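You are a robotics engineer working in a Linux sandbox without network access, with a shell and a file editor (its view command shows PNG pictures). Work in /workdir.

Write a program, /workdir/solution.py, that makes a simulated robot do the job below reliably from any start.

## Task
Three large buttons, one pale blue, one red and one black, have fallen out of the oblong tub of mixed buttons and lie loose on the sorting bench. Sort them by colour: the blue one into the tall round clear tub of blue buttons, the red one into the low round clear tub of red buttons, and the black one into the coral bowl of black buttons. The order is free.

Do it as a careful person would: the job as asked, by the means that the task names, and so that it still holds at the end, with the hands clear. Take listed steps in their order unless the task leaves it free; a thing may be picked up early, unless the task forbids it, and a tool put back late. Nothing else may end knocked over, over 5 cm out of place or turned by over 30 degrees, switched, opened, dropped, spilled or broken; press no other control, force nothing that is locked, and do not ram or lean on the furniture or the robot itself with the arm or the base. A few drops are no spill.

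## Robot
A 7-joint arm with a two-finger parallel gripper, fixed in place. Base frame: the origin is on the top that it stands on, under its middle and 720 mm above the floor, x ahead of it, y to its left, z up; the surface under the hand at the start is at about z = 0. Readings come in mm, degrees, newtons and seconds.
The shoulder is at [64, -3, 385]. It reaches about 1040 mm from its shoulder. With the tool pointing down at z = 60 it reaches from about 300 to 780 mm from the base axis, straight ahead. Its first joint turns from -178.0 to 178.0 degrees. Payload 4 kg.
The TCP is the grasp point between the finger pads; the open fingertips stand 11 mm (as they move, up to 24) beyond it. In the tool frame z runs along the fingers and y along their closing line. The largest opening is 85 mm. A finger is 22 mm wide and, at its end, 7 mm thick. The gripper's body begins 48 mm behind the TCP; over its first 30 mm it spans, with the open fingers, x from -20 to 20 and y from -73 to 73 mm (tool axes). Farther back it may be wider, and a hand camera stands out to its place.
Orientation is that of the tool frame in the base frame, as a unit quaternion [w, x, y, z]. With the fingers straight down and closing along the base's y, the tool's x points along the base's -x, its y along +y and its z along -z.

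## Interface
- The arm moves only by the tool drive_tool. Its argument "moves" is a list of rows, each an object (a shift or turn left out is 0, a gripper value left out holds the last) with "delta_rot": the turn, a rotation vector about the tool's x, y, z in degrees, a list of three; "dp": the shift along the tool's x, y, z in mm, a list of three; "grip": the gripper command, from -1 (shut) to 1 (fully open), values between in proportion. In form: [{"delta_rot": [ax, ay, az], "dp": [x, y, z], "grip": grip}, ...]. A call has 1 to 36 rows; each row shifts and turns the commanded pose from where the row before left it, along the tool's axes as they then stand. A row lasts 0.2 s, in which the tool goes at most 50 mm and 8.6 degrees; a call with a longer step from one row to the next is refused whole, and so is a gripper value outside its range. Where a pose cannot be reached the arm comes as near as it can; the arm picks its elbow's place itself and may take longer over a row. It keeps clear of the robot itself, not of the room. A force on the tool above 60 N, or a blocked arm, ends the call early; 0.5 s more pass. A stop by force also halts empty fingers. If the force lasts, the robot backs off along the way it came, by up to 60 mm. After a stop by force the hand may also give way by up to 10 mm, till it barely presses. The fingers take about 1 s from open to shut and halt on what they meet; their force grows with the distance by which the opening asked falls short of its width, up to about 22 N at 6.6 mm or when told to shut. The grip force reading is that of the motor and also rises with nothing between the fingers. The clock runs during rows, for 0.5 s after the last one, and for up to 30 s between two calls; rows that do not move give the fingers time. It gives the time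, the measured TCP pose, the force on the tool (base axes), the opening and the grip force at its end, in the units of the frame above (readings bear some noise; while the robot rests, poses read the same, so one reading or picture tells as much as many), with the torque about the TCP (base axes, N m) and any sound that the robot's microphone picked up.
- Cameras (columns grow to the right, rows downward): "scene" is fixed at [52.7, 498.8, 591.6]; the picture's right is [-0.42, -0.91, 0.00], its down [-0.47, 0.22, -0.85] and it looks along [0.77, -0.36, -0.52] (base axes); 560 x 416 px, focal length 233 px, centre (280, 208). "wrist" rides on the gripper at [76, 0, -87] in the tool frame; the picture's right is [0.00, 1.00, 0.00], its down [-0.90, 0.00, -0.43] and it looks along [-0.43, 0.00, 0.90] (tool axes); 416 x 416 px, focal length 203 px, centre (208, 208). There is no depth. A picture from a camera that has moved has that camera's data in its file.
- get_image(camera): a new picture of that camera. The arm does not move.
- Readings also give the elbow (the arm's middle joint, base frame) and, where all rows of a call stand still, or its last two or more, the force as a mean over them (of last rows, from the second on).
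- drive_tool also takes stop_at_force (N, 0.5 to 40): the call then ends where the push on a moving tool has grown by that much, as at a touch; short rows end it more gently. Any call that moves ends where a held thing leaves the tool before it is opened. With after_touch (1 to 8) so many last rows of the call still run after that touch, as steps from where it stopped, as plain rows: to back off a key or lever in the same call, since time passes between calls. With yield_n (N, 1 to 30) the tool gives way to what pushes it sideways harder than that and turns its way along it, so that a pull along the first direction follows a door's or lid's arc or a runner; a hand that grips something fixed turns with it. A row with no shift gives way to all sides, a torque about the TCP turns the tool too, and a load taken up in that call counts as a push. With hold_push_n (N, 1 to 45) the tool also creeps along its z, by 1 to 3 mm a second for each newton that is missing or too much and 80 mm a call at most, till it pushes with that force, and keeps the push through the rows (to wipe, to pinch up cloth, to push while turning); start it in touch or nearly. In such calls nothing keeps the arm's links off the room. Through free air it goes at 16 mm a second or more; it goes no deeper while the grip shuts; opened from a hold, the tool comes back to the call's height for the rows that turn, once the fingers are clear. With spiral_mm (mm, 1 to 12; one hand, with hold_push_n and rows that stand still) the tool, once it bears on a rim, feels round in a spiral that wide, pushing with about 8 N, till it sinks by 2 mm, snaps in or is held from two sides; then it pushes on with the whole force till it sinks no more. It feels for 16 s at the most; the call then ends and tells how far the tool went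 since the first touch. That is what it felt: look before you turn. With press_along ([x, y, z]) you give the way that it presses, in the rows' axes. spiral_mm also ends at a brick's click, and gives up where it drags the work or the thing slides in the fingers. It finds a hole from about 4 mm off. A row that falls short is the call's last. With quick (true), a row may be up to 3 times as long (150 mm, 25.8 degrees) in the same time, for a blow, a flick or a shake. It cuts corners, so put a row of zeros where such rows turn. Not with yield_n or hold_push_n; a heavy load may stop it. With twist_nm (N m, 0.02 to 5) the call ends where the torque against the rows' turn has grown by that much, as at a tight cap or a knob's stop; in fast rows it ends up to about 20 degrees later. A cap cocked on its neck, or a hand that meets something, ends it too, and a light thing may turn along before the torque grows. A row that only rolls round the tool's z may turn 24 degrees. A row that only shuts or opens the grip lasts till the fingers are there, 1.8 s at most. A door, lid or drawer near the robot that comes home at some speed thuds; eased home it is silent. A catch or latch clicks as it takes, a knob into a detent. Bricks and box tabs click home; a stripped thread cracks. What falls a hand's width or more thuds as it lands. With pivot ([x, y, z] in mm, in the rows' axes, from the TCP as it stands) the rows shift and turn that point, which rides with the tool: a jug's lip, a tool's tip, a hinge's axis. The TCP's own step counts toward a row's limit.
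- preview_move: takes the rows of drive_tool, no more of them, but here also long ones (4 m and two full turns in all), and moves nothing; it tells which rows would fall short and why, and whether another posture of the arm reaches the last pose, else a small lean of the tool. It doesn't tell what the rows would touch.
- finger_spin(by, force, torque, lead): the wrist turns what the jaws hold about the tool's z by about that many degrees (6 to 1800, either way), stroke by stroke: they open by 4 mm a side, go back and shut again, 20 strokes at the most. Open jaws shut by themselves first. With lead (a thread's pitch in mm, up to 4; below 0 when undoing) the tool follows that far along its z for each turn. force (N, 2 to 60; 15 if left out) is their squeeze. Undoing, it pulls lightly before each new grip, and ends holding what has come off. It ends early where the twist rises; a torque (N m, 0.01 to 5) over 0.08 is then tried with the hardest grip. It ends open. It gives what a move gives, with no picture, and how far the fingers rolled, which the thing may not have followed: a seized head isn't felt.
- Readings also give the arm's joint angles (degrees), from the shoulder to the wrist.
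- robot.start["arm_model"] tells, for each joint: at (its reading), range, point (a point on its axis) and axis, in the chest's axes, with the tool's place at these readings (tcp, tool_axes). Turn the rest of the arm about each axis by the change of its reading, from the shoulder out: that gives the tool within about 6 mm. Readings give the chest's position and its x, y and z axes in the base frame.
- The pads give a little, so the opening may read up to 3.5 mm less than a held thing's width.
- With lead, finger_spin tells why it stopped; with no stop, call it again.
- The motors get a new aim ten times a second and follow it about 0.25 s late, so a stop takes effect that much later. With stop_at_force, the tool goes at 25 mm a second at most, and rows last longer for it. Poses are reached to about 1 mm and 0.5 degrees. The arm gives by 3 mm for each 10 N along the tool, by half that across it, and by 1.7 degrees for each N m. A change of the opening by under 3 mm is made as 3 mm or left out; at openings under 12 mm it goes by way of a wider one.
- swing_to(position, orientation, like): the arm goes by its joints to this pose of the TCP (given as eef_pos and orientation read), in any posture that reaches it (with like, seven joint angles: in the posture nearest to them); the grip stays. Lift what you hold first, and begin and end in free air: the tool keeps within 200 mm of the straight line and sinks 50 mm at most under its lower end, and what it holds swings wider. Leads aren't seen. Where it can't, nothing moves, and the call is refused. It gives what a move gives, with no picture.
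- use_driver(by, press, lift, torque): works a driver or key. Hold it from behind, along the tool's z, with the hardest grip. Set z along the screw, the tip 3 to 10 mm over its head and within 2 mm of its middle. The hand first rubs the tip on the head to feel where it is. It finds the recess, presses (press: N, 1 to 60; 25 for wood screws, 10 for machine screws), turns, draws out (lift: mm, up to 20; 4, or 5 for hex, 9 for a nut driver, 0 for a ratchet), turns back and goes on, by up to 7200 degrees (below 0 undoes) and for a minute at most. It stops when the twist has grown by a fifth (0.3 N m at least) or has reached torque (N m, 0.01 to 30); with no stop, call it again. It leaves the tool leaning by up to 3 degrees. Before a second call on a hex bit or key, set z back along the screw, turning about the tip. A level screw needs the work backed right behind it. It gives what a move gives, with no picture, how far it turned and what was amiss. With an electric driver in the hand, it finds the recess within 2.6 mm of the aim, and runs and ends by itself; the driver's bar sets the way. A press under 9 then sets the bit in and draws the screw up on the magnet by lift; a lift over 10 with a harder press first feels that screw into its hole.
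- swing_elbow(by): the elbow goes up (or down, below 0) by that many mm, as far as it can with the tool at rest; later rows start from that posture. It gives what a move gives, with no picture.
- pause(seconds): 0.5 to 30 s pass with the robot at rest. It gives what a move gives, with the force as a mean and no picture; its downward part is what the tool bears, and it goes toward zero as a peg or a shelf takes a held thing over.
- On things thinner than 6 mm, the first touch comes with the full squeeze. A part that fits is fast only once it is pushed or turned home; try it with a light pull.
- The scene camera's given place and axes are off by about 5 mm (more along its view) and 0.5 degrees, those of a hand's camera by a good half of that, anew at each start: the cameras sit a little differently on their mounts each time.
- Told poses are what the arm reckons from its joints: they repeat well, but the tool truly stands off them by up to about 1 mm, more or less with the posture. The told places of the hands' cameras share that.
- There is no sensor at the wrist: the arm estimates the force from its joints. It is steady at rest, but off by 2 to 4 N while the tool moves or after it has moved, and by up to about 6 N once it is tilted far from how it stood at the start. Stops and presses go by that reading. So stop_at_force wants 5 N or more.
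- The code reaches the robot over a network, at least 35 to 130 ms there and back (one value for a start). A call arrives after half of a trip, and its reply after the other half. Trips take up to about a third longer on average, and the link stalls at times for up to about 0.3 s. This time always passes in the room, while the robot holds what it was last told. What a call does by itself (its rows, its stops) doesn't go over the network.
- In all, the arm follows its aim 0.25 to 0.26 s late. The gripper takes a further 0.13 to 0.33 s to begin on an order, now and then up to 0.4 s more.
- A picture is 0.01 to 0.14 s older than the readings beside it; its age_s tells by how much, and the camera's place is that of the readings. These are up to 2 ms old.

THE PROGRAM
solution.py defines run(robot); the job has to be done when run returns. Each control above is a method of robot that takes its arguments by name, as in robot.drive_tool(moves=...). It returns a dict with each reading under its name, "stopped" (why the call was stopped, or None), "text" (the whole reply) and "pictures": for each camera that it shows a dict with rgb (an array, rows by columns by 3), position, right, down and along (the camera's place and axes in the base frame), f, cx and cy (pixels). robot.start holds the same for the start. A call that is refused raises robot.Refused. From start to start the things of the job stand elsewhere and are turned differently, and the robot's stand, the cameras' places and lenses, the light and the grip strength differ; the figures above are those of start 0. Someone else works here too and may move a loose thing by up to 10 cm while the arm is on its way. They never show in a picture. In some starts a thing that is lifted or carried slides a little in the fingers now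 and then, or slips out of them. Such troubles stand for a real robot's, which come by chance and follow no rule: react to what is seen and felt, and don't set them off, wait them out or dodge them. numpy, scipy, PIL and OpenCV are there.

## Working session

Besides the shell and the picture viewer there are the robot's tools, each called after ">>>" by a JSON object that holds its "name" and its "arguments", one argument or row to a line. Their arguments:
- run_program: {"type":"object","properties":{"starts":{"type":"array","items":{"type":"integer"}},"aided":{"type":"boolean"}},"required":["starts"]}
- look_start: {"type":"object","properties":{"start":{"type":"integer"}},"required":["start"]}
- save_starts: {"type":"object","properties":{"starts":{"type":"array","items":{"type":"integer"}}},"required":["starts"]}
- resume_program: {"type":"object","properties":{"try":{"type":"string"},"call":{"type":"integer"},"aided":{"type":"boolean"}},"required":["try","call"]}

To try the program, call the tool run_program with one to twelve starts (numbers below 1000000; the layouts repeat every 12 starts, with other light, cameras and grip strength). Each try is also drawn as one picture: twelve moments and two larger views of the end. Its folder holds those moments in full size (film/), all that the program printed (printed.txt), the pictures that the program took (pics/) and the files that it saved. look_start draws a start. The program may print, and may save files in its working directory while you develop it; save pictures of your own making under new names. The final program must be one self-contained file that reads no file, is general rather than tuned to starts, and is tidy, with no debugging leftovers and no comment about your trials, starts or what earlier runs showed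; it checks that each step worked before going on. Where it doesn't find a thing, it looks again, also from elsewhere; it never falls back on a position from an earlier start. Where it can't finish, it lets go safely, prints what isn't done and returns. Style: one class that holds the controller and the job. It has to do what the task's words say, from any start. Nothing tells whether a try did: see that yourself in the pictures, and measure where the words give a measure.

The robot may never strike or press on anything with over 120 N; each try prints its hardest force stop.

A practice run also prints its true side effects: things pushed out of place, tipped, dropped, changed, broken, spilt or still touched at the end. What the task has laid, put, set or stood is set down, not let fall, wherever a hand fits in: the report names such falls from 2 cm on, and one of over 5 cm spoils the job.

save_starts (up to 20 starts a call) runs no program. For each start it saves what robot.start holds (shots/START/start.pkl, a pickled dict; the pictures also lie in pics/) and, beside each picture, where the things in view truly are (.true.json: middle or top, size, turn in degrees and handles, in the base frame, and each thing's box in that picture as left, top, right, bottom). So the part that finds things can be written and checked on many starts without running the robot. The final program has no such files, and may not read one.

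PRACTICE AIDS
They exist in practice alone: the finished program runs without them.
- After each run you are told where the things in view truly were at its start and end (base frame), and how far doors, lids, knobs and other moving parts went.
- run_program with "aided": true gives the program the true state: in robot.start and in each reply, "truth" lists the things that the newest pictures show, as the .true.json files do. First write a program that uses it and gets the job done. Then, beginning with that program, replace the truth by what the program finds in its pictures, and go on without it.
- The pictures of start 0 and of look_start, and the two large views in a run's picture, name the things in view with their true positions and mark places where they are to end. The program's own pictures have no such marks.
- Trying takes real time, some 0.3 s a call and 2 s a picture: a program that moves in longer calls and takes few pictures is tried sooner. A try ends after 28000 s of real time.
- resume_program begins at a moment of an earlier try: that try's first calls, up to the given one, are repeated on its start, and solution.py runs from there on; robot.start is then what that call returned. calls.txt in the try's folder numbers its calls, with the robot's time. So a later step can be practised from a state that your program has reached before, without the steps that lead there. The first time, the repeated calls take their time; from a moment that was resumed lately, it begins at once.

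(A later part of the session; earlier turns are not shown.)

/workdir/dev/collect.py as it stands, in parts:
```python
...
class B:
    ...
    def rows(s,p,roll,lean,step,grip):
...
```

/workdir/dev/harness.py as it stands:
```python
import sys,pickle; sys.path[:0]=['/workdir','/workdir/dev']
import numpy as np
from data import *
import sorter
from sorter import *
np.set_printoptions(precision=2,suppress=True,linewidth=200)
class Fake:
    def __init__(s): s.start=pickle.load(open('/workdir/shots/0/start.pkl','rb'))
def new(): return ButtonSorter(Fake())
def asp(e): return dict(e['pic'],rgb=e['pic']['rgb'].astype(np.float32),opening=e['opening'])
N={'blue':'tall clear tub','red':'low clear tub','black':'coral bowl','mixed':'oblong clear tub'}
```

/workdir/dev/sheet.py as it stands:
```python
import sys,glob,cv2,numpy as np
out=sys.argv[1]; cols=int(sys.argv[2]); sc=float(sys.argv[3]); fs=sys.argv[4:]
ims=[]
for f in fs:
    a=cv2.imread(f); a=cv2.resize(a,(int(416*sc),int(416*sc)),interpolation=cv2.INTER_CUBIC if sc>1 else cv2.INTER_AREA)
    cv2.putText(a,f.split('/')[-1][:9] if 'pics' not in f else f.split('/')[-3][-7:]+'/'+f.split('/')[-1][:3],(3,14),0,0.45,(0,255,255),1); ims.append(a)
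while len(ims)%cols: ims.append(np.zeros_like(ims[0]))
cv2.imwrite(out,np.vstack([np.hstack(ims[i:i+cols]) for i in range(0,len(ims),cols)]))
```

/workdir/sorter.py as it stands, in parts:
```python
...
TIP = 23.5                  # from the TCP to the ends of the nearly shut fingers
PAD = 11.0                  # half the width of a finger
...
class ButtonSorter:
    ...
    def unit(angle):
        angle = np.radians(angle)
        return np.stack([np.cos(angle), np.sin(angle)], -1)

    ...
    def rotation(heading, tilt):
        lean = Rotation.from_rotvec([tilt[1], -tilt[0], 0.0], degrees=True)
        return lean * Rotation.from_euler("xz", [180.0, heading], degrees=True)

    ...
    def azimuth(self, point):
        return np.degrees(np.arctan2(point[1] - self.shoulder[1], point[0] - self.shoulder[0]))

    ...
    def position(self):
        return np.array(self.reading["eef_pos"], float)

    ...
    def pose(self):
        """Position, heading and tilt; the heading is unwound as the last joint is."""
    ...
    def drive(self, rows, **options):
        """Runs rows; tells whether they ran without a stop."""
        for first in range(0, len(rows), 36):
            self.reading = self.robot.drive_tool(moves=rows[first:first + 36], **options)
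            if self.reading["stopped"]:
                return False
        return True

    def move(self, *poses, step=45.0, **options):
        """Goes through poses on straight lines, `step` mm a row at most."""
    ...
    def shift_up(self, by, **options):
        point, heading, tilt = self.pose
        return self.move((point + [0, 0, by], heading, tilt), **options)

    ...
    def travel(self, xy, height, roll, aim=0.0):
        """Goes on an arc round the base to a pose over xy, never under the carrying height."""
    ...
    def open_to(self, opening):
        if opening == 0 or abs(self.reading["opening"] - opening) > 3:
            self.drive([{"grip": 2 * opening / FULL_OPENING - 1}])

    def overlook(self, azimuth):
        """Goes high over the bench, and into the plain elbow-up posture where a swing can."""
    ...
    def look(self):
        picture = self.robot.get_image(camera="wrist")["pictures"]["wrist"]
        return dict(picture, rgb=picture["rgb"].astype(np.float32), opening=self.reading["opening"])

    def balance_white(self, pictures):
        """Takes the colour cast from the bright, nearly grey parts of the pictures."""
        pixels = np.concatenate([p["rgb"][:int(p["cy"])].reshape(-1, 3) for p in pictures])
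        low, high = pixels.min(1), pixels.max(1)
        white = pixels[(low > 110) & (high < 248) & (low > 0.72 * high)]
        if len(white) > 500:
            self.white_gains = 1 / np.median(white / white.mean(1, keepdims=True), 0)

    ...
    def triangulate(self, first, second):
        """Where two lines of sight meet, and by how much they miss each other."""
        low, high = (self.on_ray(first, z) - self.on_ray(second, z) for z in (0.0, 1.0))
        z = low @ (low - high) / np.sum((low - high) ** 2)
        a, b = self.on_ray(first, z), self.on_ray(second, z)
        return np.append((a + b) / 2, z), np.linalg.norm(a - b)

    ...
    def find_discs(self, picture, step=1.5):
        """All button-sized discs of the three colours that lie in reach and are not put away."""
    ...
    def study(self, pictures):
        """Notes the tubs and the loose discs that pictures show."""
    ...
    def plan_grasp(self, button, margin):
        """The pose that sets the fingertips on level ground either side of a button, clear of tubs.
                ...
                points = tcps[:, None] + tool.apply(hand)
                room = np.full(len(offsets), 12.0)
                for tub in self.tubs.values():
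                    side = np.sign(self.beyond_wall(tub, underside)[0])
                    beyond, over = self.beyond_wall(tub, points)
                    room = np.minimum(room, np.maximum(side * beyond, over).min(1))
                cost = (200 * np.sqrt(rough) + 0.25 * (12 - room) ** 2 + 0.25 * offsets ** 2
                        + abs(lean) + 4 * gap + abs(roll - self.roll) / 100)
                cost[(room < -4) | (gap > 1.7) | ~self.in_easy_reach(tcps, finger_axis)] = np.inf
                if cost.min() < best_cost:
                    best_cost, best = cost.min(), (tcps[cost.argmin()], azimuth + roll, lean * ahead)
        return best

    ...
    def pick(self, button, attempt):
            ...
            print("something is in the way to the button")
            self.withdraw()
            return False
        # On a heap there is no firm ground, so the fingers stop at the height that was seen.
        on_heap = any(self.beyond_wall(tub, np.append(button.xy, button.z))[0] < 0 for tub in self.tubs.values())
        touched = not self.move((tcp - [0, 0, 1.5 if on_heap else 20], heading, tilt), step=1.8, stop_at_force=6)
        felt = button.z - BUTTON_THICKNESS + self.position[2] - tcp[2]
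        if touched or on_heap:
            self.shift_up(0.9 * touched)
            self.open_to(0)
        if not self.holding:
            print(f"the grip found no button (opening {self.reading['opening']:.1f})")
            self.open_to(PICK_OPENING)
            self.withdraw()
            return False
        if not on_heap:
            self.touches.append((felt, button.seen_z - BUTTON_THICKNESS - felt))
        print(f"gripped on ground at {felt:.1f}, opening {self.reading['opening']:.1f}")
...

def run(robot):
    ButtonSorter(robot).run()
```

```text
truly, at the start (base frame, mm): extra large blue button middle [509.0, 371.0, 2.0], turned -37.0 degrees; tall clear tub middle [677.0, 28.0, 53.0], turned -135.0 degrees; low clear tub middle [581.0, -90.0, 30.0], turned -135.0 degrees; coral bowl middle [462.0, -194.0, 43.0], turned -135.0 degrees; small clear bag middle [625.0, -193.0, 7.0]; lilac paper scrap middle [650.0, -141.0, 4.0], its own corners [[654.0, -132.0, 4.0], [640.0, -140.0, 4.0], [646.0, -150.0, 4.0], [660.0, -142.0, 4.0]], 100% lying open; pale grey paper scrap middle [694.0, -173.0, 4.0], its own corners [[690.0, -165.0, 4.0], [686.0, -179.0, 4.0], [698.0, -182.0, 4.0], [701.0, -168.0, 4.0]], 100% lying open; cut-out letter middle [574.0, -299.0, 6.0], its own corners [[586.0, -280.0, 7.0], [557.0, -286.0, 4.0], [563.0, -318.0, 4.0], [592.0, -312.0, 7.0]], 100% lying open; oblong clear tub middle [453.0, 30.0, 34.0], turned -137.0 degrees; black roll tail middle [739.0, -275.0, 40.0], its own corners [[731.0, -254.0, 50.0], [764.0, -263.0, 6.0], [761.0, -252.0, 28.0], [721.0, -258.0, 73.0]], 19% lying open; white sticker roll middle [694.0, -288.0, 17.0], turned -135.0 degrees; letter backing sheet middle [509.0, -328.0, 5.0], its own corners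 [[564.0, -289.0, 5.0], [443.0, -318.0, 4.0], [454.0, -366.0, 4.0], [576.0, -338.0, 5.0]], 100% lying open; black sticker roll middle [744.0, -263.0, 17.0], turned -135.0 degrees; brown roll tail middle [796.0, -214.0, 40.0], its own corners [[799.0, -248.0, 6.0], [771.0, -212.0, 50.0], [770.0, -202.0, 73.0], [790.0, -253.0, 29.0]], 20% lying open; torn-off sticker strip middle [688.0, -347.0, 18.0], its own corners [[681.0, -337.0, 4.0], [767.0, -315.0, 4.0], [767.0, -315.0, 31.0], [681.0, -337.0, 31.0]], 15% lying open; brown sticker roll middle [781.0, -228.0, 18.0], turned -115.0 degrees
truly, at the end (base frame, mm): tall clear tub middle [677.0, 28.0, 53.0], turned -135.0 degrees; low clear tub middle [581.0, -90.0, 30.0], turned -135.0 degrees; coral bowl middle [462.0, -194.0, 43.0], turned -135.0 degrees; small catalogue cover middle [290.0, -585.0, 7.0], turned to -0.0 degrees (shut 0.0, open 178.0); wide label slip middle [296.0, -627.0, 8.0], its own corners [[274.0, -567.0, 7.0], [232.0, -623.0, 7.0], [318.0, -688.0, 6.0], [360.0, -632.0, 7.0]], 100% lying open; long label slip middle [378.0, -603.0, 7.0], its own corners [[429.0, -579.0, 5.0], [322.0, -592.0, 7.0], [327.0, -627.0, 7.0], [434.0, -614.0, 4.0]], 100% lying open; yellow note middle [307.0, -360.0, 6.0], its own corners [[292.0, -324.0, 5.0], [271.0, -376.0, 8.0], [323.0, -396.0, 9.0], [343.0, -344.0, 7.0]], 100% lying open; transfer sheet middle [213.0, -381.0, 8.0], its own corners [[155.0, -199.0, 4.0], [100.0, -535.0, 10.0], [270.0, -563.0, 7.0], [325.0, -226.0, 4.0]], 100% lying open; blank white slip middle [271.0, -672.0, 7.0], its own corners [[303.0, -654.0, 7.0], [241.0, -651.0, 7.0], [239.0, -690.0, 7.0], [301.0, -694.0, 7.0]], 100% lying open; narrow label slip middle [95.0, -486.0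, 10.0], its own corners [[73.0, -452.0, 10.0], [56.0, -474.0, 10.0], [116.0, -519.0, 9.0], [133.0, -497.0, 10.0]], 100% lying open; track suit flyer middle [108.0, -404.0, 9.0], its own corners [[66.0, -213.0, 9.0], [-82.0, -359.0, 9.0], [149.0, -595.0, 9.0], [297.0, -449.0, 9.0]], 100% lying open; polo shirt flyer middle [106.0, -394.0, 9.0], its own corners [[53.0, -207.0, 9.0], [-86.0, -362.0, 9.0], [160.0, -582.0, 9.0], [298.0, -427.0, 8.0]], 100% lying open; apron flyer middle [105.0, -388.0, 9.0], its own corners [[70.0, -197.0, 9.0], [-83.0, -337.0, 8.0], [140.0, -580.0, 9.0], [293.0, -440.0, 8.0]], 100% lying open; uniform flyer middle [96.0, -387.0, 8.0], its own corners [[46.0, -199.0, 8.0], [-95.0, -351.0, 8.0], [147.0, -575.0, 8.0], [288.0, -423.0, 8.0]], 100% lying open; large catalogue cover middle [82.0, -380.0, 8.0], turned to -0.0 degrees (shut 0.0, open 178.0); blank grey slip middle [106.0, -307.0, 11.0], its own corners [[117.0, -280.0, 10.0], [80.0, -321.0, 10.0], [95.0, -335.0, 10.0], [133.0, -294.0, 10.0]], 100% lying open
truly, parts that move: spiral notebook cover turns from 0 (shut) to 178 (open) degrees: -0 at the start, -0 to -0 on the way, -0 at the end; large catalogue cover turns from 0 (shut) to 178 (open) degrees: -0 at the start, -0 to -0 on the way, -0 at the end; small catalogue cover turns from 0 (shut) to 178 (open) degrees: -0 at the start, -0 to -0 on the way, -0 at the end
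ue disc at [594.6 126.5   7.6], quality 1.00
the grip found no button (opening 0.0)
red disc at [378.7 234.4   4.3], quality 0.88
gripped on ground at -0.1, opening 19.1
the red button left the fingers at [ 280. -150.  149.]; looking for it
red disc at [ 213.1 -121.4    8.7], quality 0.99
the grip found no button (opening 0.0)
red disc at [ 205.6 -107.4    8.2], quality 0.99
gripped on ground at 4.0, opening 19.1
the red button left the fingers at [ 620. -200.  149.]; looking for it
red disc at [ 630.2 -224.2    7.8], quality 0.87
the grip found no button (opening 0.0)
red disc at [ 624.7 -226.1    6.9], quality 0.91
the grip found no button (opening 0.0)
red disc at [804.5 194.2   7.3], quality 0.35
the grip found no button (opening 0.0)
red disc at [806.4 186.2   6.4], quality 0.38
the grip found no button (opening 0.0)
red disc at [806.7 186.8   6.4], quality 0.33
red disc at [ 313.4 -583.1    9.2], quality 0.26
black disc at [464.6 233.1   2.9], quality 0.88
gripped on ground at -0.1, opening 19.9
the black button left the fingers at [ 331. -160.  149.]; looking for it
black disc at [ 295.4 -167.9    5.9], quality 0.32
black disc at [ 229.3 -306.1    7.3], quality 0.31
black disc at [ 237.9 -253.2    5.4], quality 0.34
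black disc at [ 293.4 -257.5    5.5], quality 0.31
black disc at [ 184.7 -238.     6.2], quality 0.32
black disc at [ 284.6 -310.7    6.4], quality 0.35
black disc at [ 221.5 -359.3    9.8], quality 0.29
black disc at [ 176.6 -291.1    9.2], quality 0.31
black disc at [ 159.3 -396.7   10.1], quality 0.26
black disc at [ 167.7 -344.3   10.8], quality 0.31
black disc at [ 267.3 -416.8   11.5], quality 0.33
black disc at [ 150.8 -450.8   12. ], quality 0.37
the grip found no button (opening 0.0)
black disc at [ 151.  -450.4    9.8], quality 0.34
black disc at [ 141.9 -503.4   12.6], quality 0.30
black disc at [ 258.5 -469.7   11. ], quality 0.31
black disc at [ 194.6 -518.4   10.9], quality 0.34
black disc at [ 250.2 -523.2    9.6], quality 0.31
black disc at [ 744.5 -263.3   30.9], quality 0.62
the grip found no button (opening 0.0)
black disc at [ 748.2 -261.6   32.3], quality 0.46
the grip found no button (opening 0.0)
black disc at [ 779.9 -134.9  -25. ], quality 0.38
black disc at [ 755.4 -104.7   12.6], quality 0.30
black disc at [ 797.9 -105.5   12.2], quality 0.27
black disc at [ 802.7 -156.5  -25.5], quality 0.36
blue button: NOT DONE, it was not found
red button: NOT DONE, it was not found
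black button: NOT DONE, it was not found

start 11: the program ran to its end; ended at 175 s after 88 calls; force stops 0; side effects: none; picture: runs/008_start11/film.png
truly, at the start (base frame, mm): extra large blue button middle [445.0, 377.0, 2.0], turned -118.0 degrees; tall clear tub middle [642.0, -7.0, 53.0], turned -135.0 degrees; extra large red button middle [319.0, 274.0, 2.0], turned -159.0 degrees; low clear tub middle [545.0, -126.0, 30.0], turned -135.0 degrees; extra large black button middle [508.0, 245.0, 2.0], turned -46.0 degrees; coral bowl middle [427.0, -229.0, 43.0], turned -135.0 degrees; oblong clear tub middle [417.0, -6.0, 34.0], turned -137.0 degrees; small clear bag middle [589.0, -229.0, 7.0]; black roll tail middle [704.0, -310.0, 40.0], its own corners [[696.0, -290.0, 50.0], [729.0, -298.0, 6.0], [726.0, -288.0, 28.0], [686.0, -293.0, 73.0]], 19% lying open; cut-out letter middle [539.0, -334.0, 6.0], its own corners [[550.0, -316.0, 7.0], [521.0, -322.0, 4.0], [527.0, -353.0, 4.0], [557.0, -347.0, 7.0]], 100% lying open; brown roll tail middle [760.0, -250.0, 40.0], its own corners [[763.0, -284.0, 6.0], [736.0, -248.0, 50.0], [734.0, -238.0, 73.0], [754.0, -289.0, 29.0]], 20% lying open
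truly, at the end (base frame, mm): extra large blue button middle [642.0, -7.0, 14.0], turned 14.0 degrees; tall clear tub middle [642.0, -7.0, 53.0], turned -135.0 degrees; extra large red button middle [507.0, -150.0, 12.0], turned -140.0 degrees; low clear tub middle [545.0, -126.0, 30.0], turned -135.0 degrees; extra large black button middle [435.0, -222.0, 27.0], turned 52.0 degrees; coral bowl middle [427.0, -229.0, 43.0], turned -135.0 degrees; cut-out letter middle [539.0, -334.0, 6.0], its own corners [[550.0, -316.0, 7.0], [521.0, -322.0, 4.0], [527.0, -353.0, 4.0], [557.0, -347.0, 7.0]], 100% lying open; letter backing sheet middle [474.0, -363.0, 5.0], its own corners [[529.0, -325.0, 5.0], [407.0, -353.0, 4.0], [419.0, -402.0, 4.0], [540.0, -374.0, 5.0]], 100% lying open; small clear bag middle [589.0, -229.0, 7.0]; lilac paper scrap middle [615.0, -176.0, 4.0], its own corners [[619.0, -167.0, 4.0], [605.0, -175.0, 4.0], [611.0, -185.0, 4.0], [625.0, -177.0, 4.0]], 100% lying open; white sticker roll middle [659.0, -324.0, 17.0], turned -135.0 degrees; black roll tail middle [704.0, -310.0, 40.0], its own corners [[696.0, -290.0, 50.0], [729.0, -298.0, 6.0], [726.0, -288.0, 28.0], [686.0, -293.0, 73.0]], 19% lying open; pale grey paper scrap middle [658.0, -209.0, 4.0], its own corners [[654.0, -201.0, 4.0], [651.0, -214.0, 4.0], [662.0, -217.0, 4.0], [666.0, -204.0, 4.0]], 100% lying open; torn-off sticker strip middle [652.0, -382.0, 18.0], its own corners [[646.0, -373.0, 4.0], [732.0, -350.0, 4.0], [732.0, -350.0, 31.0], [646.0, -373.0, 31.0]], 15% lying open; black sticker roll middle [709.0, -298.0, 17.0], turned -135.0 degrees; oblong clear tub middle [417.0, -6.0, 34.0], turned -137.0 degrees
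truly, parts that move: spiral notebook cover turns from 0 (shut) to 178 (open) degrees: -0 at the start, -0 to -0 on the way, -0 at the end
tall tub at [646.  -7.]
low tub at [ 552. -127.]
coral bowl at [ 425. -231.]
oblong tub at [411.  -5.]
blue disc at [4.453e+02 3.772e+02 2.000e-01], quality 1.00
gripped on ground at 0.3, opening 19.6
let go in the tall tub at [642.6  -7.3  40.4]
red disc at [319.4 274.4   3.5], quality 0.94
gripped on ground at 0.4, opening 20.0
the red button left the fingers at [ 547. -127.  132.]; looking for it
black disc at [508.5 246.1   1.8], quality 0.90
gripped on ground at 0.4, opening 20.0
let go in the coral bowl at [ 425.8 -228.4   50.2]
blue button: in the tall tub
red button: in the low tub
black button: in the coral bowl
```

```bash
cd /workdir; head -30 runs/008_start10/printed.txt; sed -n 1,110p runs/008_start10/calls.txt | cut -c1-150 | paste - - - | column -t -s$'\t' | cut -c1-220
```

```text
tall tub at [679.  29.]
low tub at [583. -88.]
coral bowl at [ 464. -199.]
oblong tub at [457.  35.]
blue disc at [508.7 370.2  -8.9], quality 0.94
gripped on ground at 0.4, opening 19.1
the blue button left the fingers at [622. 217. 150.]; looking for it
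blue disc at [528.9 203.5   8.6], quality 0.96
gripped on ground at 3.9, opening 19.5
the blue button left the fingers at [680.  77. 149.]; looking for it
blue disc at [598.5 130.7   9.7], quality 0.71
the grip found no button (opening 0.0)
blue disc at [591.3 130.5   8. ], quality 0.99
the grip found no button (opening 0.0)
blue disc at [594.6 126.5   7.6], quality 1.00
the grip found no button (opening 0.0)
red disc at [378.7 234.4   4.3], quality 0.88
gripped on ground at -0.1, opening 19.1
the red button left the fingers at [ 280. -150.  149.]; looking for it
red disc at [ 213.1 -121.4    8.7], quality 0.99
the grip found no button (opening 0.0)
red disc at [ 205.6 -107.4    8.2], quality 0.99
gripped on ground at 4.0, opening 19.1
the red button left the fingers at [ 620. -200.  149.]; looking for it
red disc at [ 630.2 -224.2    7.8], quality 0.87
the grip found no button (opening 0.0)
red disc at [ 624.7 -226.1    6.9], quality 0.91
the grip found no button (opening 0.0)
red disc at [804.5 194.2   7.3], quality 0.35
the grip found no button (opening 0.0)bash: column: command not found
```

View /workdir/runs/008_start10/film.png

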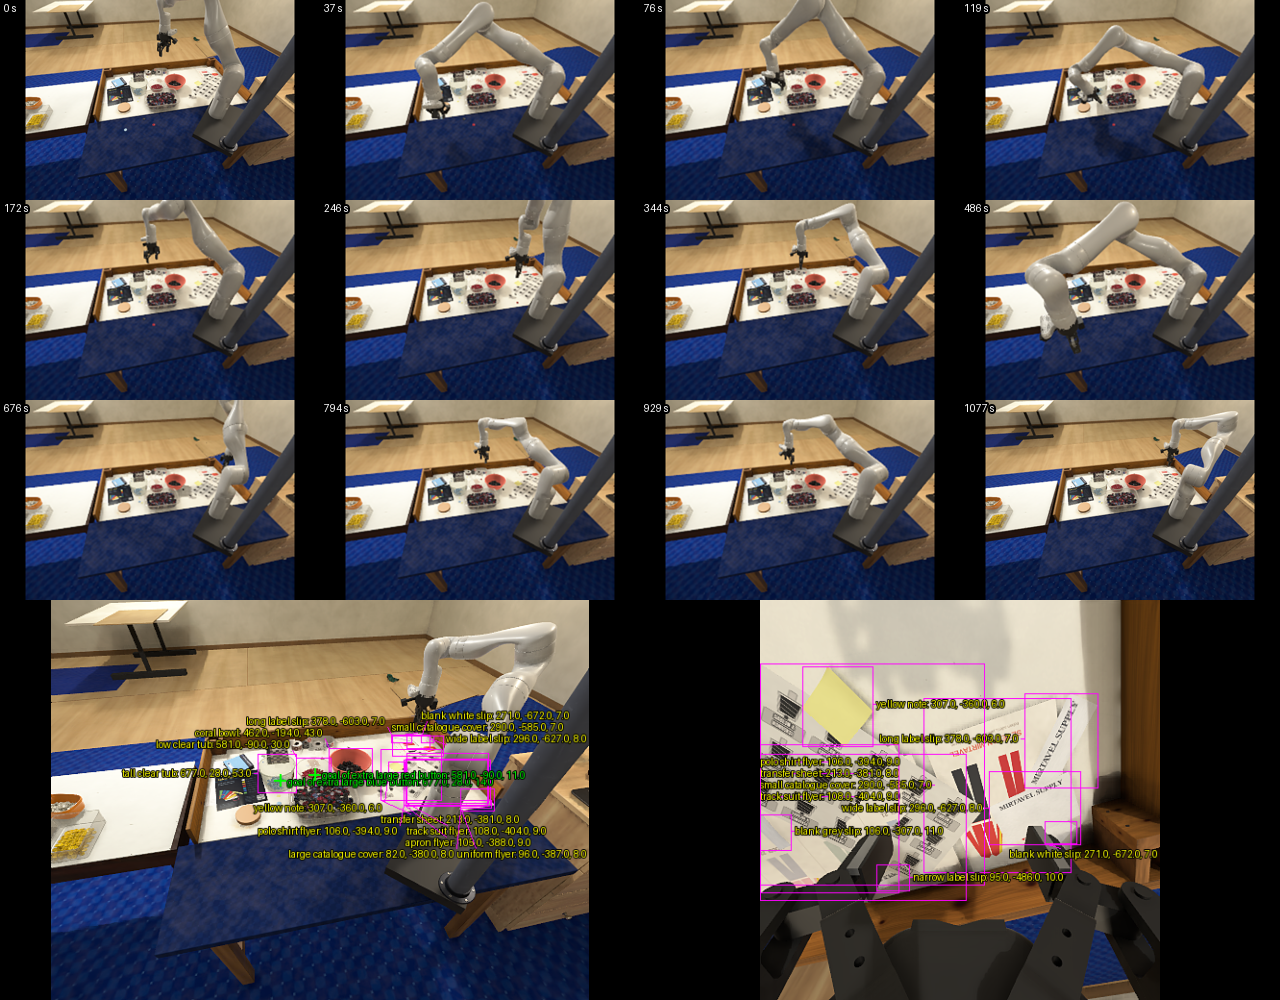

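```bash
cd /workdir; sed -n 1,100p runs/008_start10/calls.txt | cut -c1-110 | sed 's/drive_tool/d/;s/get_image/IMG/' | paste -sd'|' | fold -w 250; ls runs/008_start10/pics | grep png | head -40 | paste -sd' '; cat runs/008_start10/pics/011_wrist.json | head -50
```

```text
1 7.9 s swing_to|2 8.0 s IMG|3 10.5 s swing_to|4 10.7 s IMG|5 13.3 s swing_to|6 13.4 s IMG|7 18.8 s d|8 18.9 s IMG|9 22.3 s d|10 22.4 s IMG|11 25.1 s d|12 26.1 s d|13 31.7 s d|14 33.8 s d|15 34.7 s d|16 36.1 s d|17 37.3 s d|18 39.2 s d|19 41.3 s d|20
 42.9 s d|21 43.0 s IMG|22 44.9 s d|23 45.1 s IMG|24 48.4 s d|25 48.5 s IMG|26 51.3 s d|27 52.8 s d|28 57.6 s d|29 60.8 s d|30 61.7 s d|31 63.1 s d|32 64.3 s d|33 66.5 s d|34 68.7 s d|35 73.4 s d|36 73.5 s IMG|37 75.6 s d|38 75.8 s IMG|39 79.4 s d|40
 79.6 s IMG|41 82.5 s d|42 84.0 s d|43 88.8 s d|44 92.3 s d|45 93.1 s d|46 94.8 s d|47 96.2 s d|48 97.6 s d|49 99.0 s d|50 99.2 s IMG|51 102.5 s d|52 102.6 s IMG|53 105.6 s d|54 110.8 s d|55 114.2 s d|56 115.0 s d|57 116.7 s d|58 118.5 s d|59 120.5 s
 d|60 122.5 s d|61 122.7 s IMG|62 125.8 s d|63 125.9 s IMG|64 129.1 s d|65 135.1 s d|66 138.6 s d|67 139.4 s d|68 141.0 s d|69 142.7 s d|70 144.1 s d|71 145.9 s d|72 151.8 s d|73 151.9 s IMG|74 157.8 s d|75 157.9 s IMG|76 162.1 s d|77 162.2 s IMG|78 
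164.8 s d|79 165.0 s IMG|80 168.1 s d|81 168.2 s IMG|82 171.8 s d|83 171.9 s IMG|84 175.8 s d|85 175.9 s IMG|86 178.6 s d|87 178.7 s IMG|88 182.6 s d|89 182.7 s IMG|90 187.2 s d|91 187.4 s IMG|92 193.8 s d|93 193.9 s IMG|94 201.1 s d|95 201.3 s IMG|9
6 204.0 s d|97 204.1 s IMG|98 207.3 s d|99 207.4 s IMG|100 214.2 s d
000_scene.png 000_wrist.png 003_wrist.png 005_wrist.png 008_wrist.png 011_wrist.png 013_wrist.png 028_wrist.png 030_wrist.png 033_wrist.png 047_wrist.png 050_wrist.png 052_wrist.png 065_wrist.png 068_wrist.png 079_wrist.png 082_wrist.png 095_wrist.png 097_wrist.png 100_wrist.png 102_wrist.png 104_wrist.png 107_wrist.png 109_wrist.png 111_wrist.png 114_wrist.png 116_wrist.png 119_wrist.png 121_wrist.png 124_wrist.png 126_wrist.png 128_wrist.png 131_wrist.png 144_wrist.png 146_wrist.png 148_wrist.png 159_wrist.png 162_wrist.png 173_wrist.png 175_wrist.png
{"position": [558.6, 316.1, 237.2], "right": [-0.7671, -0.6415, -0.0043], "down": [-0.5823, 0.6934, 0.4244], "along": [-0.2693, 0.3281, -0.9054], "f": 203.1, "cx": 208.0, "cy": 208.0, "age_s": 0.05}
```

```bash
cd /workdir; p=runs/008_start10/pics; python3 dev/sheet.py dev/s.png 4 0.8 $p/{050,052,065,068,079,082,095,097}_wrist.png
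```

```text
(no output)
```

View /workdir/dev/s.png

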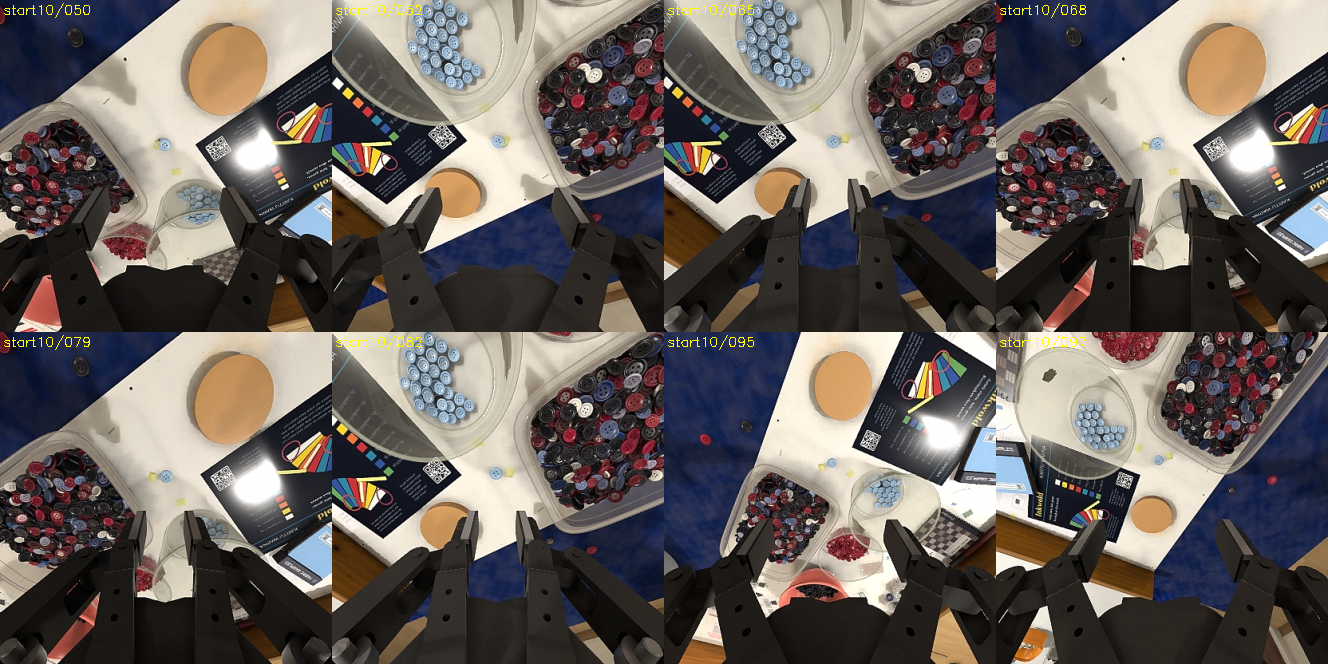

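```bash
cd /workdir; cat >> dev/harness.py <<'E'
import cv2,json,glob
def load(run,n,opening=85):
    f=f'/workdir/runs/{run}/pics/{n:03d}_wrist'
    j=json.load(open(f+'.json')); p={k:(np.array(v) if isinstance(v,list) else v) for k,v in j.items()}
    p['rgb']=cv2.imread(f+'.png')[...,::-1].astype(np.float32); p['opening']=opening; return p
def nums(run): return sorted(int(f.split('/')[-1].split('_')[0]) for f in glob.glob(f'/workdir/runs/{run}/pics/*_wrist.png'))
def surveyed(run):
    s=new(); P=[load(run,n) for n in nums(run)[1:4]]; s.balance_white(P); s.study(P); return s
E
cat > dev/t2.py <<'E'
from harness import *
def show(run,a,b,colour,xy,op=85,margin=2):
    s=surveyed(run); vs=[]
    for n in (a,b):
        d=[d for d in s.find_discs(load(run,n,op)) if np.linalg.norm(d.xy-xy)<25]; vs.append(d[0])
    p,miss=s.triangulate(*vs); bt=SimpleNamespace(xy=p[:2],z=8,views=vs)
    tcp,h,t=s.plan_grasp(bt,margin)
    tip=tcp+TIP*s.rotation(h,t).apply([0,0,1])
    print(run,p,'tip off',tip-p*[1,1,0],'heading',round(h),'tilt',t,np.linalg.norm(t))
r='008_start10'
show(r,50,52,'blue',[598,130]); show(r,65,68,'blue',[591,130],31,3); show(r,79,82,'blue',[594,126],31,4)
for n in nums(r):
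    p=load(r,n); print(n,p['position'].round(),end=' | ')
    if n>480: break
E
cd dev; python3 t2.py; grep -c . ../runs/008_start10/calls.txt; for s in 1 2 3 4 5 6 7 8 9 10 11 12; do echo $s $(grep -ci "left the tool\|slip" ../runs/004_start$s/printed.txt); done | paste -sd'|'
```

```text
008_start10 [598.5  130.74  -3.35] tip off [0.19 0.97 5.53] heading 79 tilt [-1.57 -7.84] 8.0
008_start10 [591.23 130.53  -5.1 ] tip off [0.28 0.95 5.53] heading 74 tilt [-2.23 -7.68] 8.0
008_start10 [594.55 126.5   -5.5 ] tip off [-1.84 -6.13  8.47] heading 73 tilt [ -6.89 -22.99] 23.999999999999996
0 [ 474. -149.  401.] | 3 [ 487. -334.  472.] | 5 [603.   1. 473.] | 8 [488. 335. 472.] | 11 [559. 316. 237.] | 13 [462. 433. 237.] | 28 [634. 293. 328.] | 30 [497. 277. 237.] | 33 [559. 138. 238.] | 47 [710. 148. 329.] | 50 [582. 209. 237.] | 52 [618.  60. 237.] | 65 [614.  60. 237.] | 68 [578. 208. 237.] | 79 [574. 202. 239.] | 82 [610.  55. 236.] | 95 [616. 200. 328.] | 97 [572.  54. 328.] | 100 [722. 141. 327.] | 102 [457.  86. 327.] | 104 [607. 399. 327.] | 107 [ 720. -142.  326.] | 109 [388. 240. 326.] | 111 [458. -85. 327.] | 114 [263. 352. 326.] | 116 [ 390. -237.  328.] | 119 [396. 586. 325.] | 121 [ 605. -396.  323.] | 124 [ 263. -350.  328.] | 126 [ 397. -586.  326.] | 128 [338. 296. 238.] | 131 [428. 172. 237.] | 144 [ 348. -117.  328.] | 146 [285. -76. 236.] | 148 [ 193. -197.  236.] | 159 [ 194. -200.  236.] | 162 [288. -78. 236.] | 173 [ 678. -149.  327.] | 175 [ 659. -150.  237.] | 177 [ 603. -292.  237.] | 188 [ 603. -295.  237.] | 191 [ 658. -153.  236.] | 202 [ 685. -178.  327.] | 204 [ 565. -272.  327.] | 206 [ 722. -141.  326.] | 208 [ 606. -397.  326.] | 210 [457. -83. 326.] | 213 [ 389. -239.  326.] | 215 [723. 142. 322.] | 217 [457.  85. 326.] | 219 [ 396. -585.  325.]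 | 221 [ 262. -350.  327.] | 223 [389. 239. 328.] | 226 [607. 398. 326.] | 228 [263. 352. 327.] | 230 [399. 587. 326.] | 232 [750. 259. 238.] | 234 [787. 112. 238.] | 245 [785. 115. 236.] | 247 [746. 262. 236.] | 257 [789. 101. 235.] | 259 [752. 249. 236.] | 262 [803. 254. 335.] | 265 [763. 108. 314.] | 267 [722. 142. 326.] | 269 [607. 399. 328.] | 271 [ 721. -140.  325.] | 273 [458.  84. 327.] | 275 [388. 240. 327.] | 277 [457. -85. 326.] | 280 [397. 588. 325.] | 282 [264. 353. 326.] | 284 [ 607. -397.  328.] | 286 [ 390. -238.  327.] | 288 [ 262. -352.  327.] | 290 [ 398. -583.  328.] | 292 [ 387. -554.  237.] | 294 [ 247. -614.  236.] | 297 [504. 170. 237.] | 299 [426. 302. 237.] | 311 [ 397. -122.  328.] | 313 [ 341. -102.  236.] | 315 [ 254. -227.  237.] | 317 [ 164. -341.  236.] | 319 [ 297. -264.  236.] | 321 [ 306. -204.  236.] | 323 [ 182. -295.  236.] | 325 [ 265. -198.  327.] | 327 [ 335. -272.  236.] | 329 [ 419. -144.  237.] | 330 [ 419. -144.  237.] | 332 [ 334. -271.  236.] | 334 [ 394. -282.  236.] | 337 [ 361. -133.  236.] | 339 [ 348. -208.  237.] | 341 [ 233. -308.  237.] | 343 [ 116. -276.  236.] | 345 [ 251. -206.  237.] | 347 [ 389. -239.  325.] | 349 [ 227. -356.  238.] | 351 [ 350. -265.  237.] | 353 [ 291. -328.  238.] | 355 [ 152. -390.  238.] | 357 [ 109. -322.  236.] | 359 [ 251. -263.  236.] | 362 [459. -85. 326.] | 364 [  87. -416.  235.] | 366 [ 235. -378.  236.] | 368 [ 244. -321.  237.] | 370 [  98. -368.  237.] | 372 [ 201. -451.  236.] | 374 [ 338. -383.  236.] | 376 [ 262. -351.  327.] | 378 [ 423. -143.  238.] | 380 [ 340. -271.  238.] | 381 [ 340. -271.  238.] | 384 [ 423. -143.  238.] | 386 [ 366. -132.  238.] | 388 [ 397. -282.  237.] | 390 [  77. -468.  238.] | 392 [ 227. -437.  237.] | 402 [ 226. -435.  236.] | 405 [  76. -466.  236.]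 | 407 [  66. -519.  237.] | 409 [ 217. -494.  238.] | 410 [ 218. -493.  237.] | 412 [  67. -518.  237.] | 414 [ 190. -500.  237.] | 416 [ 330. -441.  236.] | 419 [ 224. -475.  326.] | 421 [ 272. -498.  236.] | 423 [ 124. -537.  237.] | 425 [ 181. -549.  236.] | 427 [ 324. -496.  236.] | 429 [  79. -424.  326.] | 432 [ 330. -272.  237.] | 434 [ 415. -146.  237.] | 436 [ 421. -144.  237.] | 438 [ 336. -272.  237.] | 440 [ 395. -282.  237.] | 442 [ 363. -134.  237.] | 444 [ 263. -350.  328.] | 446 [ 340. -272.  236.] | 448 [ 423. -144.  237.] | 449 [ 423. -144.  237.] | 451 [ 339. -271.  237.] | 453 [ 398. -282.  236.] | 455 [ 365. -133.  237.] | 458 [ 395. -584.  328.] | 460 [ 188. -594.  236.] | 462 [ 332. -544.  236.] | 464 [ 389. -238.  329.] | 466 [ 606. -398.  324.] | 468 [458. -83. 326.] | 470 [458.  86. 328.] | 472 [ 722. -143.  326.] | 474 [388. 240. 326.] | 476 [264. 353. 328.] | 478 [723. 140. 323.] | 480 [606. 398. 327.] | 482 [396. 586. 328.] | 615
1 0|2 0|3 0|4 0|5 0|6 0|7 0|8 0|9 0|10 0|11 0|12 0
```

```bash
cd /workdir; cp sorter.py dev/sorter_v1.py; cat > dev/mk.py <<'E'
import sys
s=open('/workdir/sorter.py').read()
s=s[:s.index('def run(robot):\n    Button')]
open('/workdir/solution.py','w').write(s+open(sys.argv[1]).read())
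E
cat > dev/x1.py <<'E'
class X(ButtonSorter):
    T={}
    def truth(self):
        r=self.robot.get_image(camera='wrist')
        t=r['truth']; t=t['things'] if isinstance(t,dict) else t
        for e in t: self.T[e['name']]=e
    def bt(self,c): return np.array(self.T[f'extra large {c} button']['centre'],float)
    def trial(self,c,lift,lean,off,push=0,force=6):
        b=self.bt(c); az=self.azimuth(b); ahead=self.unit(az+0)
        tool=self.rotation(az,lean*ahead); x,_,z=tool.as_matrix().T
        sine=np.sin(np.radians(lean)); gap=PAD*abs(sine)+off*sine
        tcp=b-[0,0,2]-off*x-TIP*z; tcp[2]+=gap
        h,t=az,lean*ahead
        self.move((self.position+[0,0,25],*self.pose[1:]),(tcp+[0,0,25],h,t),(tcp+[0,0,7],h,t))
        self.move((tcp-[0,0,10],h,t),step=1.8,stop_at_force=force)
        z0=self.position[2]-tcp[2]; f0=self.reading['wrist_force'][2]
        if lift: self.shift_up(lift)
        if push: self.drive([{'grip':-1}]*8,hold_push_n=push)
        else: self.open_to(0)
        z1=self.position[2]-tcp[2]; o=self.reading['opening']; f1=self.reading['wrist_force'][2]
        self.shift_up(12); self.truth(); o2=self.reading['opening']
        R=self.rotation(*self.pose[1:]); rel=R.inv().apply(self.bt(c)-self.position)
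        print(f'{c} lift {lift} lean {lean} off {off} push {push} gap {gap:.1f}: z0 {z0:.1f} z1 {z1:.1f} f {f0:.0f} {f1:.0f} open {o:.1f} {o2:.1f} rel {rel.round(1)}',flush=True)
        self.move((tcp+[0,0,1.5],h,t),step=4); self.open_to(31)
        self.move((tcp+[0,0,40],h,t)); self.truth()
    def run(self):
        self.overlook(25); self.truth()
        for c in ('black','red'):
            self.travel(self.bt(c)[:2],150,0); self.open_to(31); self.truth()
            for a in [(0.9,0,0),(0.4,0,0),(0,0,0),(0,0,0,4),(1.4,0,0),(1.9,0,0),(0,8,0),(0,8,-5),(0,16,-5),(0,16,-8),(0,24,-6),(0,24,-8),(0,32,-8),(0,0,6),(0,0,9)]:
                self.trial(c,*a)
def run(robot): X(robot).run()
E
python3 dev/mk.py dev/x1.py
```

```text
(no output)
```

>>> {"name": "run_program", "arguments": {
  "starts": [2],
  "aided": true
}}

```text
start 2: the program ran to its end; ended at 296 s after 286 calls; force stops 0; side effects: none; picture: runs/009_start2/film.png
truly, at the start (base frame, mm): extra large blue button middle [547.0, 309.0, 2.0], turned 42.0 degrees; tall clear tub middle [677.0, 28.0, 53.0], turned -135.0 degrees; extra large red button middle [437.0, 207.0, 2.0], turned 114.0 degrees; low clear tub middle [581.0, -90.0, 30.0], turned -135.0 degrees; extra large black button middle [578.0, 198.0, 6.0], turned 9.0 degrees; coral bowl middle [462.0, -194.0, 43.0], turned -135.0 degrees; oblong clear tub middle [453.0, 30.0, 34.0], turned -137.0 degrees; cut-out transfer middle [292.0, -165.0, 5.0], its own corners [[290.0, -129.0, 4.0], [256.0, -164.0, 6.0], [306.0, -188.0, 4.0], [314.0, -179.0, 4.0]], 100% lying open; oblong transfer offcut middle [264.0, -161.0, 5.0], its own corners [[271.0, -132.0, 4.0], [236.0, -170.0, 4.0], [256.0, -189.0, 4.0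], [292.0, -151.0, 4.0]], 100% lying open
truly, at the end (base frame, mm): extra large blue button middle [547.0, 309.0, 2.0], turned 42.0 degrees; tall clear tub middle [677.0, 28.0, 53.0], turned -135.0 degrees; extra large red button middle [430.0, 232.0, 2.0], turned 136.0 degrees; low clear tub middle [581.0, -90.0, 30.0], turned -135.0 degrees; extra large black button middle [580.0, 188.0, 6.0], turned 4.0 degrees; coral bowl middle [462.0, -194.0, 43.0], turned -135.0 degrees; oblong clear tub middle [453.0, 29.0, 34.0], turned -137.0 degrees; peach lid middle [650.0, 238.0, 12.0], turned -135.0 degrees; black ink brochure middle [790.0, 152.0, 5.0], its own corners [[767.0, 297.0, 4.0], [644.0, 142.0, 4.0], [812.0, 8.0, 5.0], [936.0, 163.0, 5.0]], 100% lying open; cut-out transfer middle [292.0, -165.0, 5.0], its own corners [[290.0, -129.0, 4.0], [256.0, -164.0, 6.0], [306.0, -188.0, 4.0], [314.0, -179.0, 4.0]], 100% lying open; oblong transfer offcut middle [264.0, -161.0, 5.0], its own corners [[271.0, -132.0, 4.0], [236.0, -170.0, 4.0], [256.0, -189.0, 4.0], [292.0, -151.0, 4.0]], 100% lying open; size chart middle [853.0, 118.0, 4.0], its own corners [[827.0, 298.0, 4.0], [674.0, 153.0, 4.0], [879.0, -62.0, 4.0], [1031.0, 82.0, 4.0]], 100% lying open
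truly, parts that move: spiral notebook cover turns from 0 (shut) to 178 (open) degrees: -0 at the start, -0 to -0 on the way, -0 at the end
rel [-0.   0.2 22.6]
black lift 1.9 lean 0 off 0 push 0 gap 0.0: z0 0.3 z1 1.5 f 1 -2 open 19.1 19.1 rel [ 0.4  0.  22.8]
black lift 0 lean 8 off 0 push 0 gap 1.5: z0 -0.1 z1 0.7 f -0 2 open 19.1 19.1 rel [-1.3  0.7 24. ]
black lift 0 lean 8 off -5 push 0 gap 0.8: z0 0.1 z1 0.7 f -1 2 open 19.1 19.1 rel [-4.8  0.1 23.5]
black lift 0 lean 16 off -5 push 0 gap 1.7: z0 -0.0 z1 0.8 f 0 -1 open 19.1 19.1 rel [-5.5  0.6 24.5]
black lift 0 lean 16 off -8 push 0 gap 0.8: z0 -0.0 z1 1.0 f -2 -1 open 19.1 19.1 rel [-8.5  0.9 22.8]
black lift 0 lean 24 off -6 push 0 gap 2.0: z0 0.1 z1 0.7 f -1 1 open 19.1 19.1 rel [-6.9  0.5 24.3]
black lift 0 lean 24 off -8 push 0 gap 1.2: z0 -0.1 z1 0.7 f -0 2 open 19.1 19.1 rel [-8.7  0.2 23.3]
black lift 0 lean 32 off -8 push 0 gap 1.6: z0 0.2 z1 0.5 f 0 3 open 19.1 19.1 rel [-7.9 -0.1 23.8]
black lift 0 lean 0 off 6 push 0 gap 0.0: z0 0.1 z1 0.8 f 0 -1 open 19.1 19.1 rel [ 4.5  0.4 22.2]
black lift 0 lean 0 off 9 push 0 gap 0.0: z0 0.2 z1 0.7 f -2 2 open 19.1 19.1 rel [ 9.1  0.5 22.3]
red lift 0.9 lean 0 off 0 push 0 gap 0.0: z0 0.2 z1 1.0 f -1 -2 open 20.0 20.0 rel [ 0.8 -0.  23.2]
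red lift 0.4 lean 0 off 0 push 0 gap 0.0: z0 -0.0 z1 0.7 f -2 2 open 20.0 20.0 rel [-0.9  0.5 22.5]
red lift 0 lean 0 off 0 push 0 gap 0.0: z0 0.1 z1 0.8 f 1 1 open 19.7 19.7 rel [ 0.7 -0.  22.4]
red lift 0 lean 0 off 0 push 4 gap 0.0: z0 0.1 z1 0.7 f -1 5 open 19.7 19.7 rel [-0.6  0.2 22.5]
red lift 1.4 lean 0 off 0 push 0 gap 0.0: z0 -0.0 z1 2.0 f -1 1 open 19.7 19.7 rel [ 0.5  0.1 23.3]
red lift 1.9 lean 0 off 0 push 0 gap 0.0: z0 5.7 z1 8.3 f -3 -1 open 0.0 0.0 rel [ 0.5  0.8 41.4]
red lift 0 lean 8 off 0 push 0 gap 1.5: z0 -0.0 z1 2.8 f 0 1 open 0.0 0.0 rel [ 0.4 -9.6 37.9]
red lift 0 lean 8 off -5 push 0 gap 0.8: z0 0.2 z1 0.6 f 0 2 open 19.7 19.7 rel [-4.5  0.  23.6]
red lift 0 lean 16 off -5 push 0 gap 1.7: z0 -0.0 z1 0.7 f -1 -1 open 19.7 19.7 rel [-6.2 -0.  23.5]
red lift 0 lean 16 off -8 push 0 gap 0.8: z0 0.1 z1 0.9 f -0 1 open 19.7 19.7 rel [-8.3  0.5 22.8]
red lift 0 lean 24 off -6 push 0 gap 2.0: z0 0.1 z1 0.9 f -0 -0 open 19.1 19.1 rel [-5.4 -0.1 24.3]
red lift 0 lean 24 off -8 push 0 gap 1.2: z0 0.1 z1 0.9 f 1 1 open 19.1 19.1 rel [-8.2  0.7 23.7]
red lift 0 lean 32 off -8 push 0 gap 1.6: z0 0.0 z1 0.7 f 1 2 open 19.1 19.1 rel [-8.1  0.7 23.2]
red lift 0 lean 0 off 6 push 0 gap 0.0: z0 0.1 z1 0.8 f -1 0 open 19.1 19.1 rel [ 4.9  0.8 22.3]
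red lift 0 lean 0 off 9 push 0 gap 0.0: z0 0.0 z1 0.9 f 0 0 open 19.1 19.1 rel [ 8.5  0.  22.1]
```

```bash
cd /workdir; head -6 runs/009_start2/printed.txt; p=runs/008_start10/pics; python3 dev/sheet.py dev/s.png 4 0.8 $p/{144,146,173,175,177,188,191,202,311,313,325,329}_wrist.png
```

```text
black lift 0.9 lean 0 off 0 push 0 gap 0.0: z0 0.1 z1 0.9 f -0 -1 open 19.7 19.7 rel [ 1.   0.5 22.9]
black lift 0.4 lean 0 off 0 push 0 gap 0.0: z0 0.0 z1 0.7 f -1 -2 open 19.1 19.1 rel [ 0.5  0.1 22.2]
black lift 0 lean 0 off 0 push 0 gap 0.0: z0 0.0 z1 0.6 f -2 0 open 19.1 19.1 rel [-0.2  0.6 22.3]
black lift 0 lean 0 off 0 push 4 gap 0.0: z0 0.1 z1 0.7 f -2 4 open 19.1 19.1 rel [ 0.5  0.2 22.1]
black lift 1.4 lean 0 off 0 push 0 gap 0.0: z0 0.0 z1 1.0 f -1 -2 open 19.1 19.1 rel [-0.   0.2 22.6]
black lift 1.9 lean 0 off 0 push 0 gap 0.0: z0 0.3 z1 1.5 f 1 -2 open 19.1 19.1 rel [ 0.4  0.  22.8]
```

View /workdir/dev/s.png

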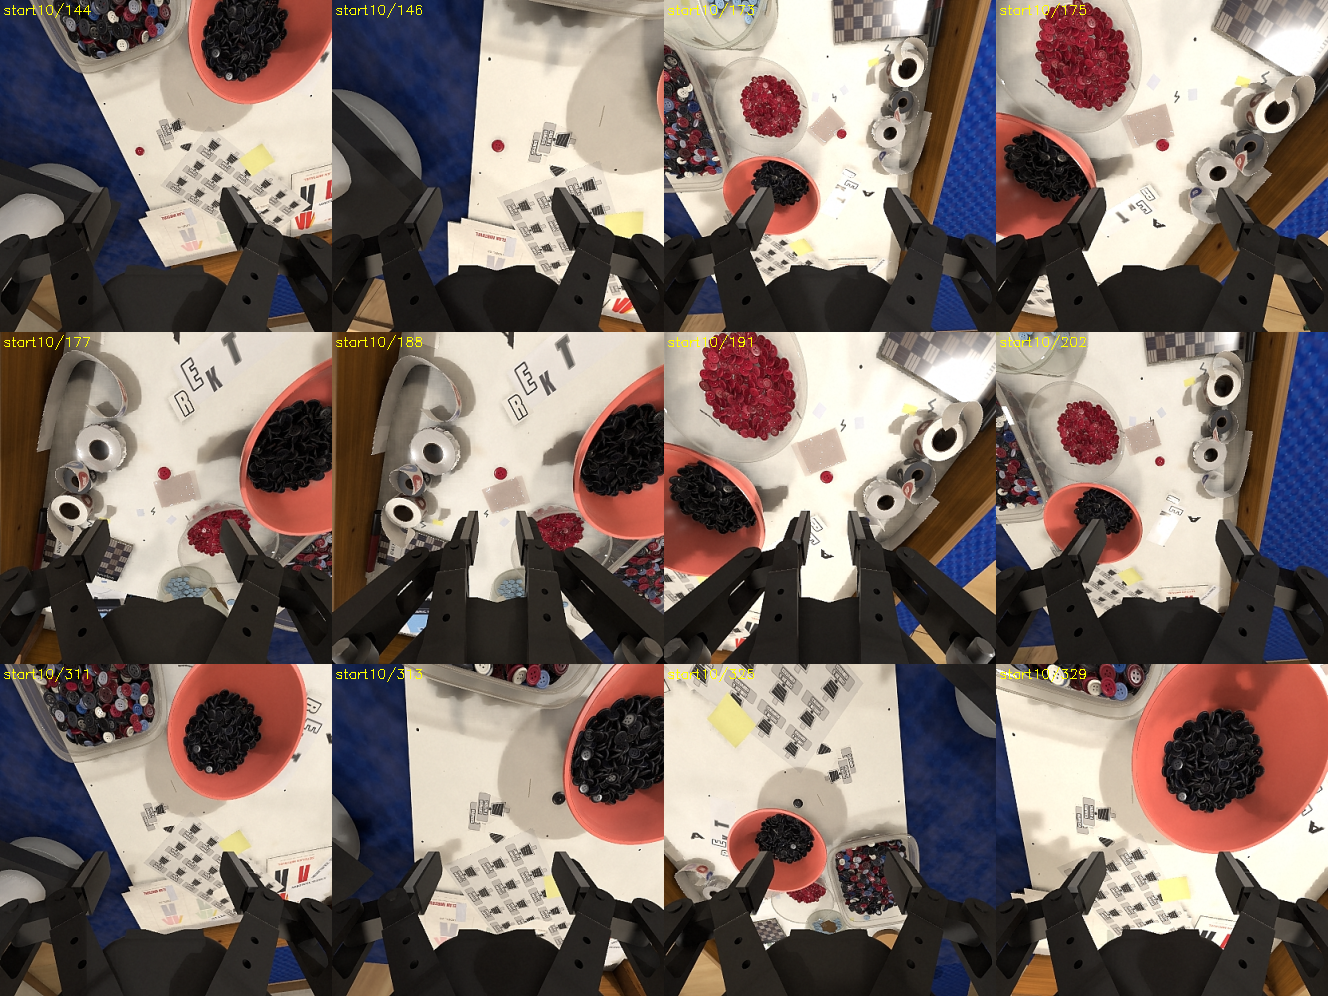

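```bash
cd /workdir; python3 - <<'E'
s=open('sorter.py').read()
s=s.replace("            self.shift_up(0.9 * touched)\n","")
s=s.replace("(gap > 1.7)","(gap > 1.1)")
open('sorter.py','w').write(s)
E
cat > dev/x2.py <<'E'
class X(ButtonSorter):
    def drive(self,rows,**o):
        h=self.holding; p=self.position; t=self.reading['time_s']
        ok=super().drive(rows,**o)
        if h and not self.holding and 'grip' not in rows[0]: print('SLIP t',t,self.reading['time_s'],'from',p.round(),'at',self.position.round(),self.reading['stopped'])
        elif h: print('  held',self.reading['time_s'],self.position.round(),self.reading['opening'],self.reading['gripper_force'])
        if self.reading['time_s']>260: raise SystemError
        return ok
def run(robot):
    try: X(robot).run()
    except SystemError: pass
E
python3 dev/mk.py dev/x2.py
```

```text
(no output)
```

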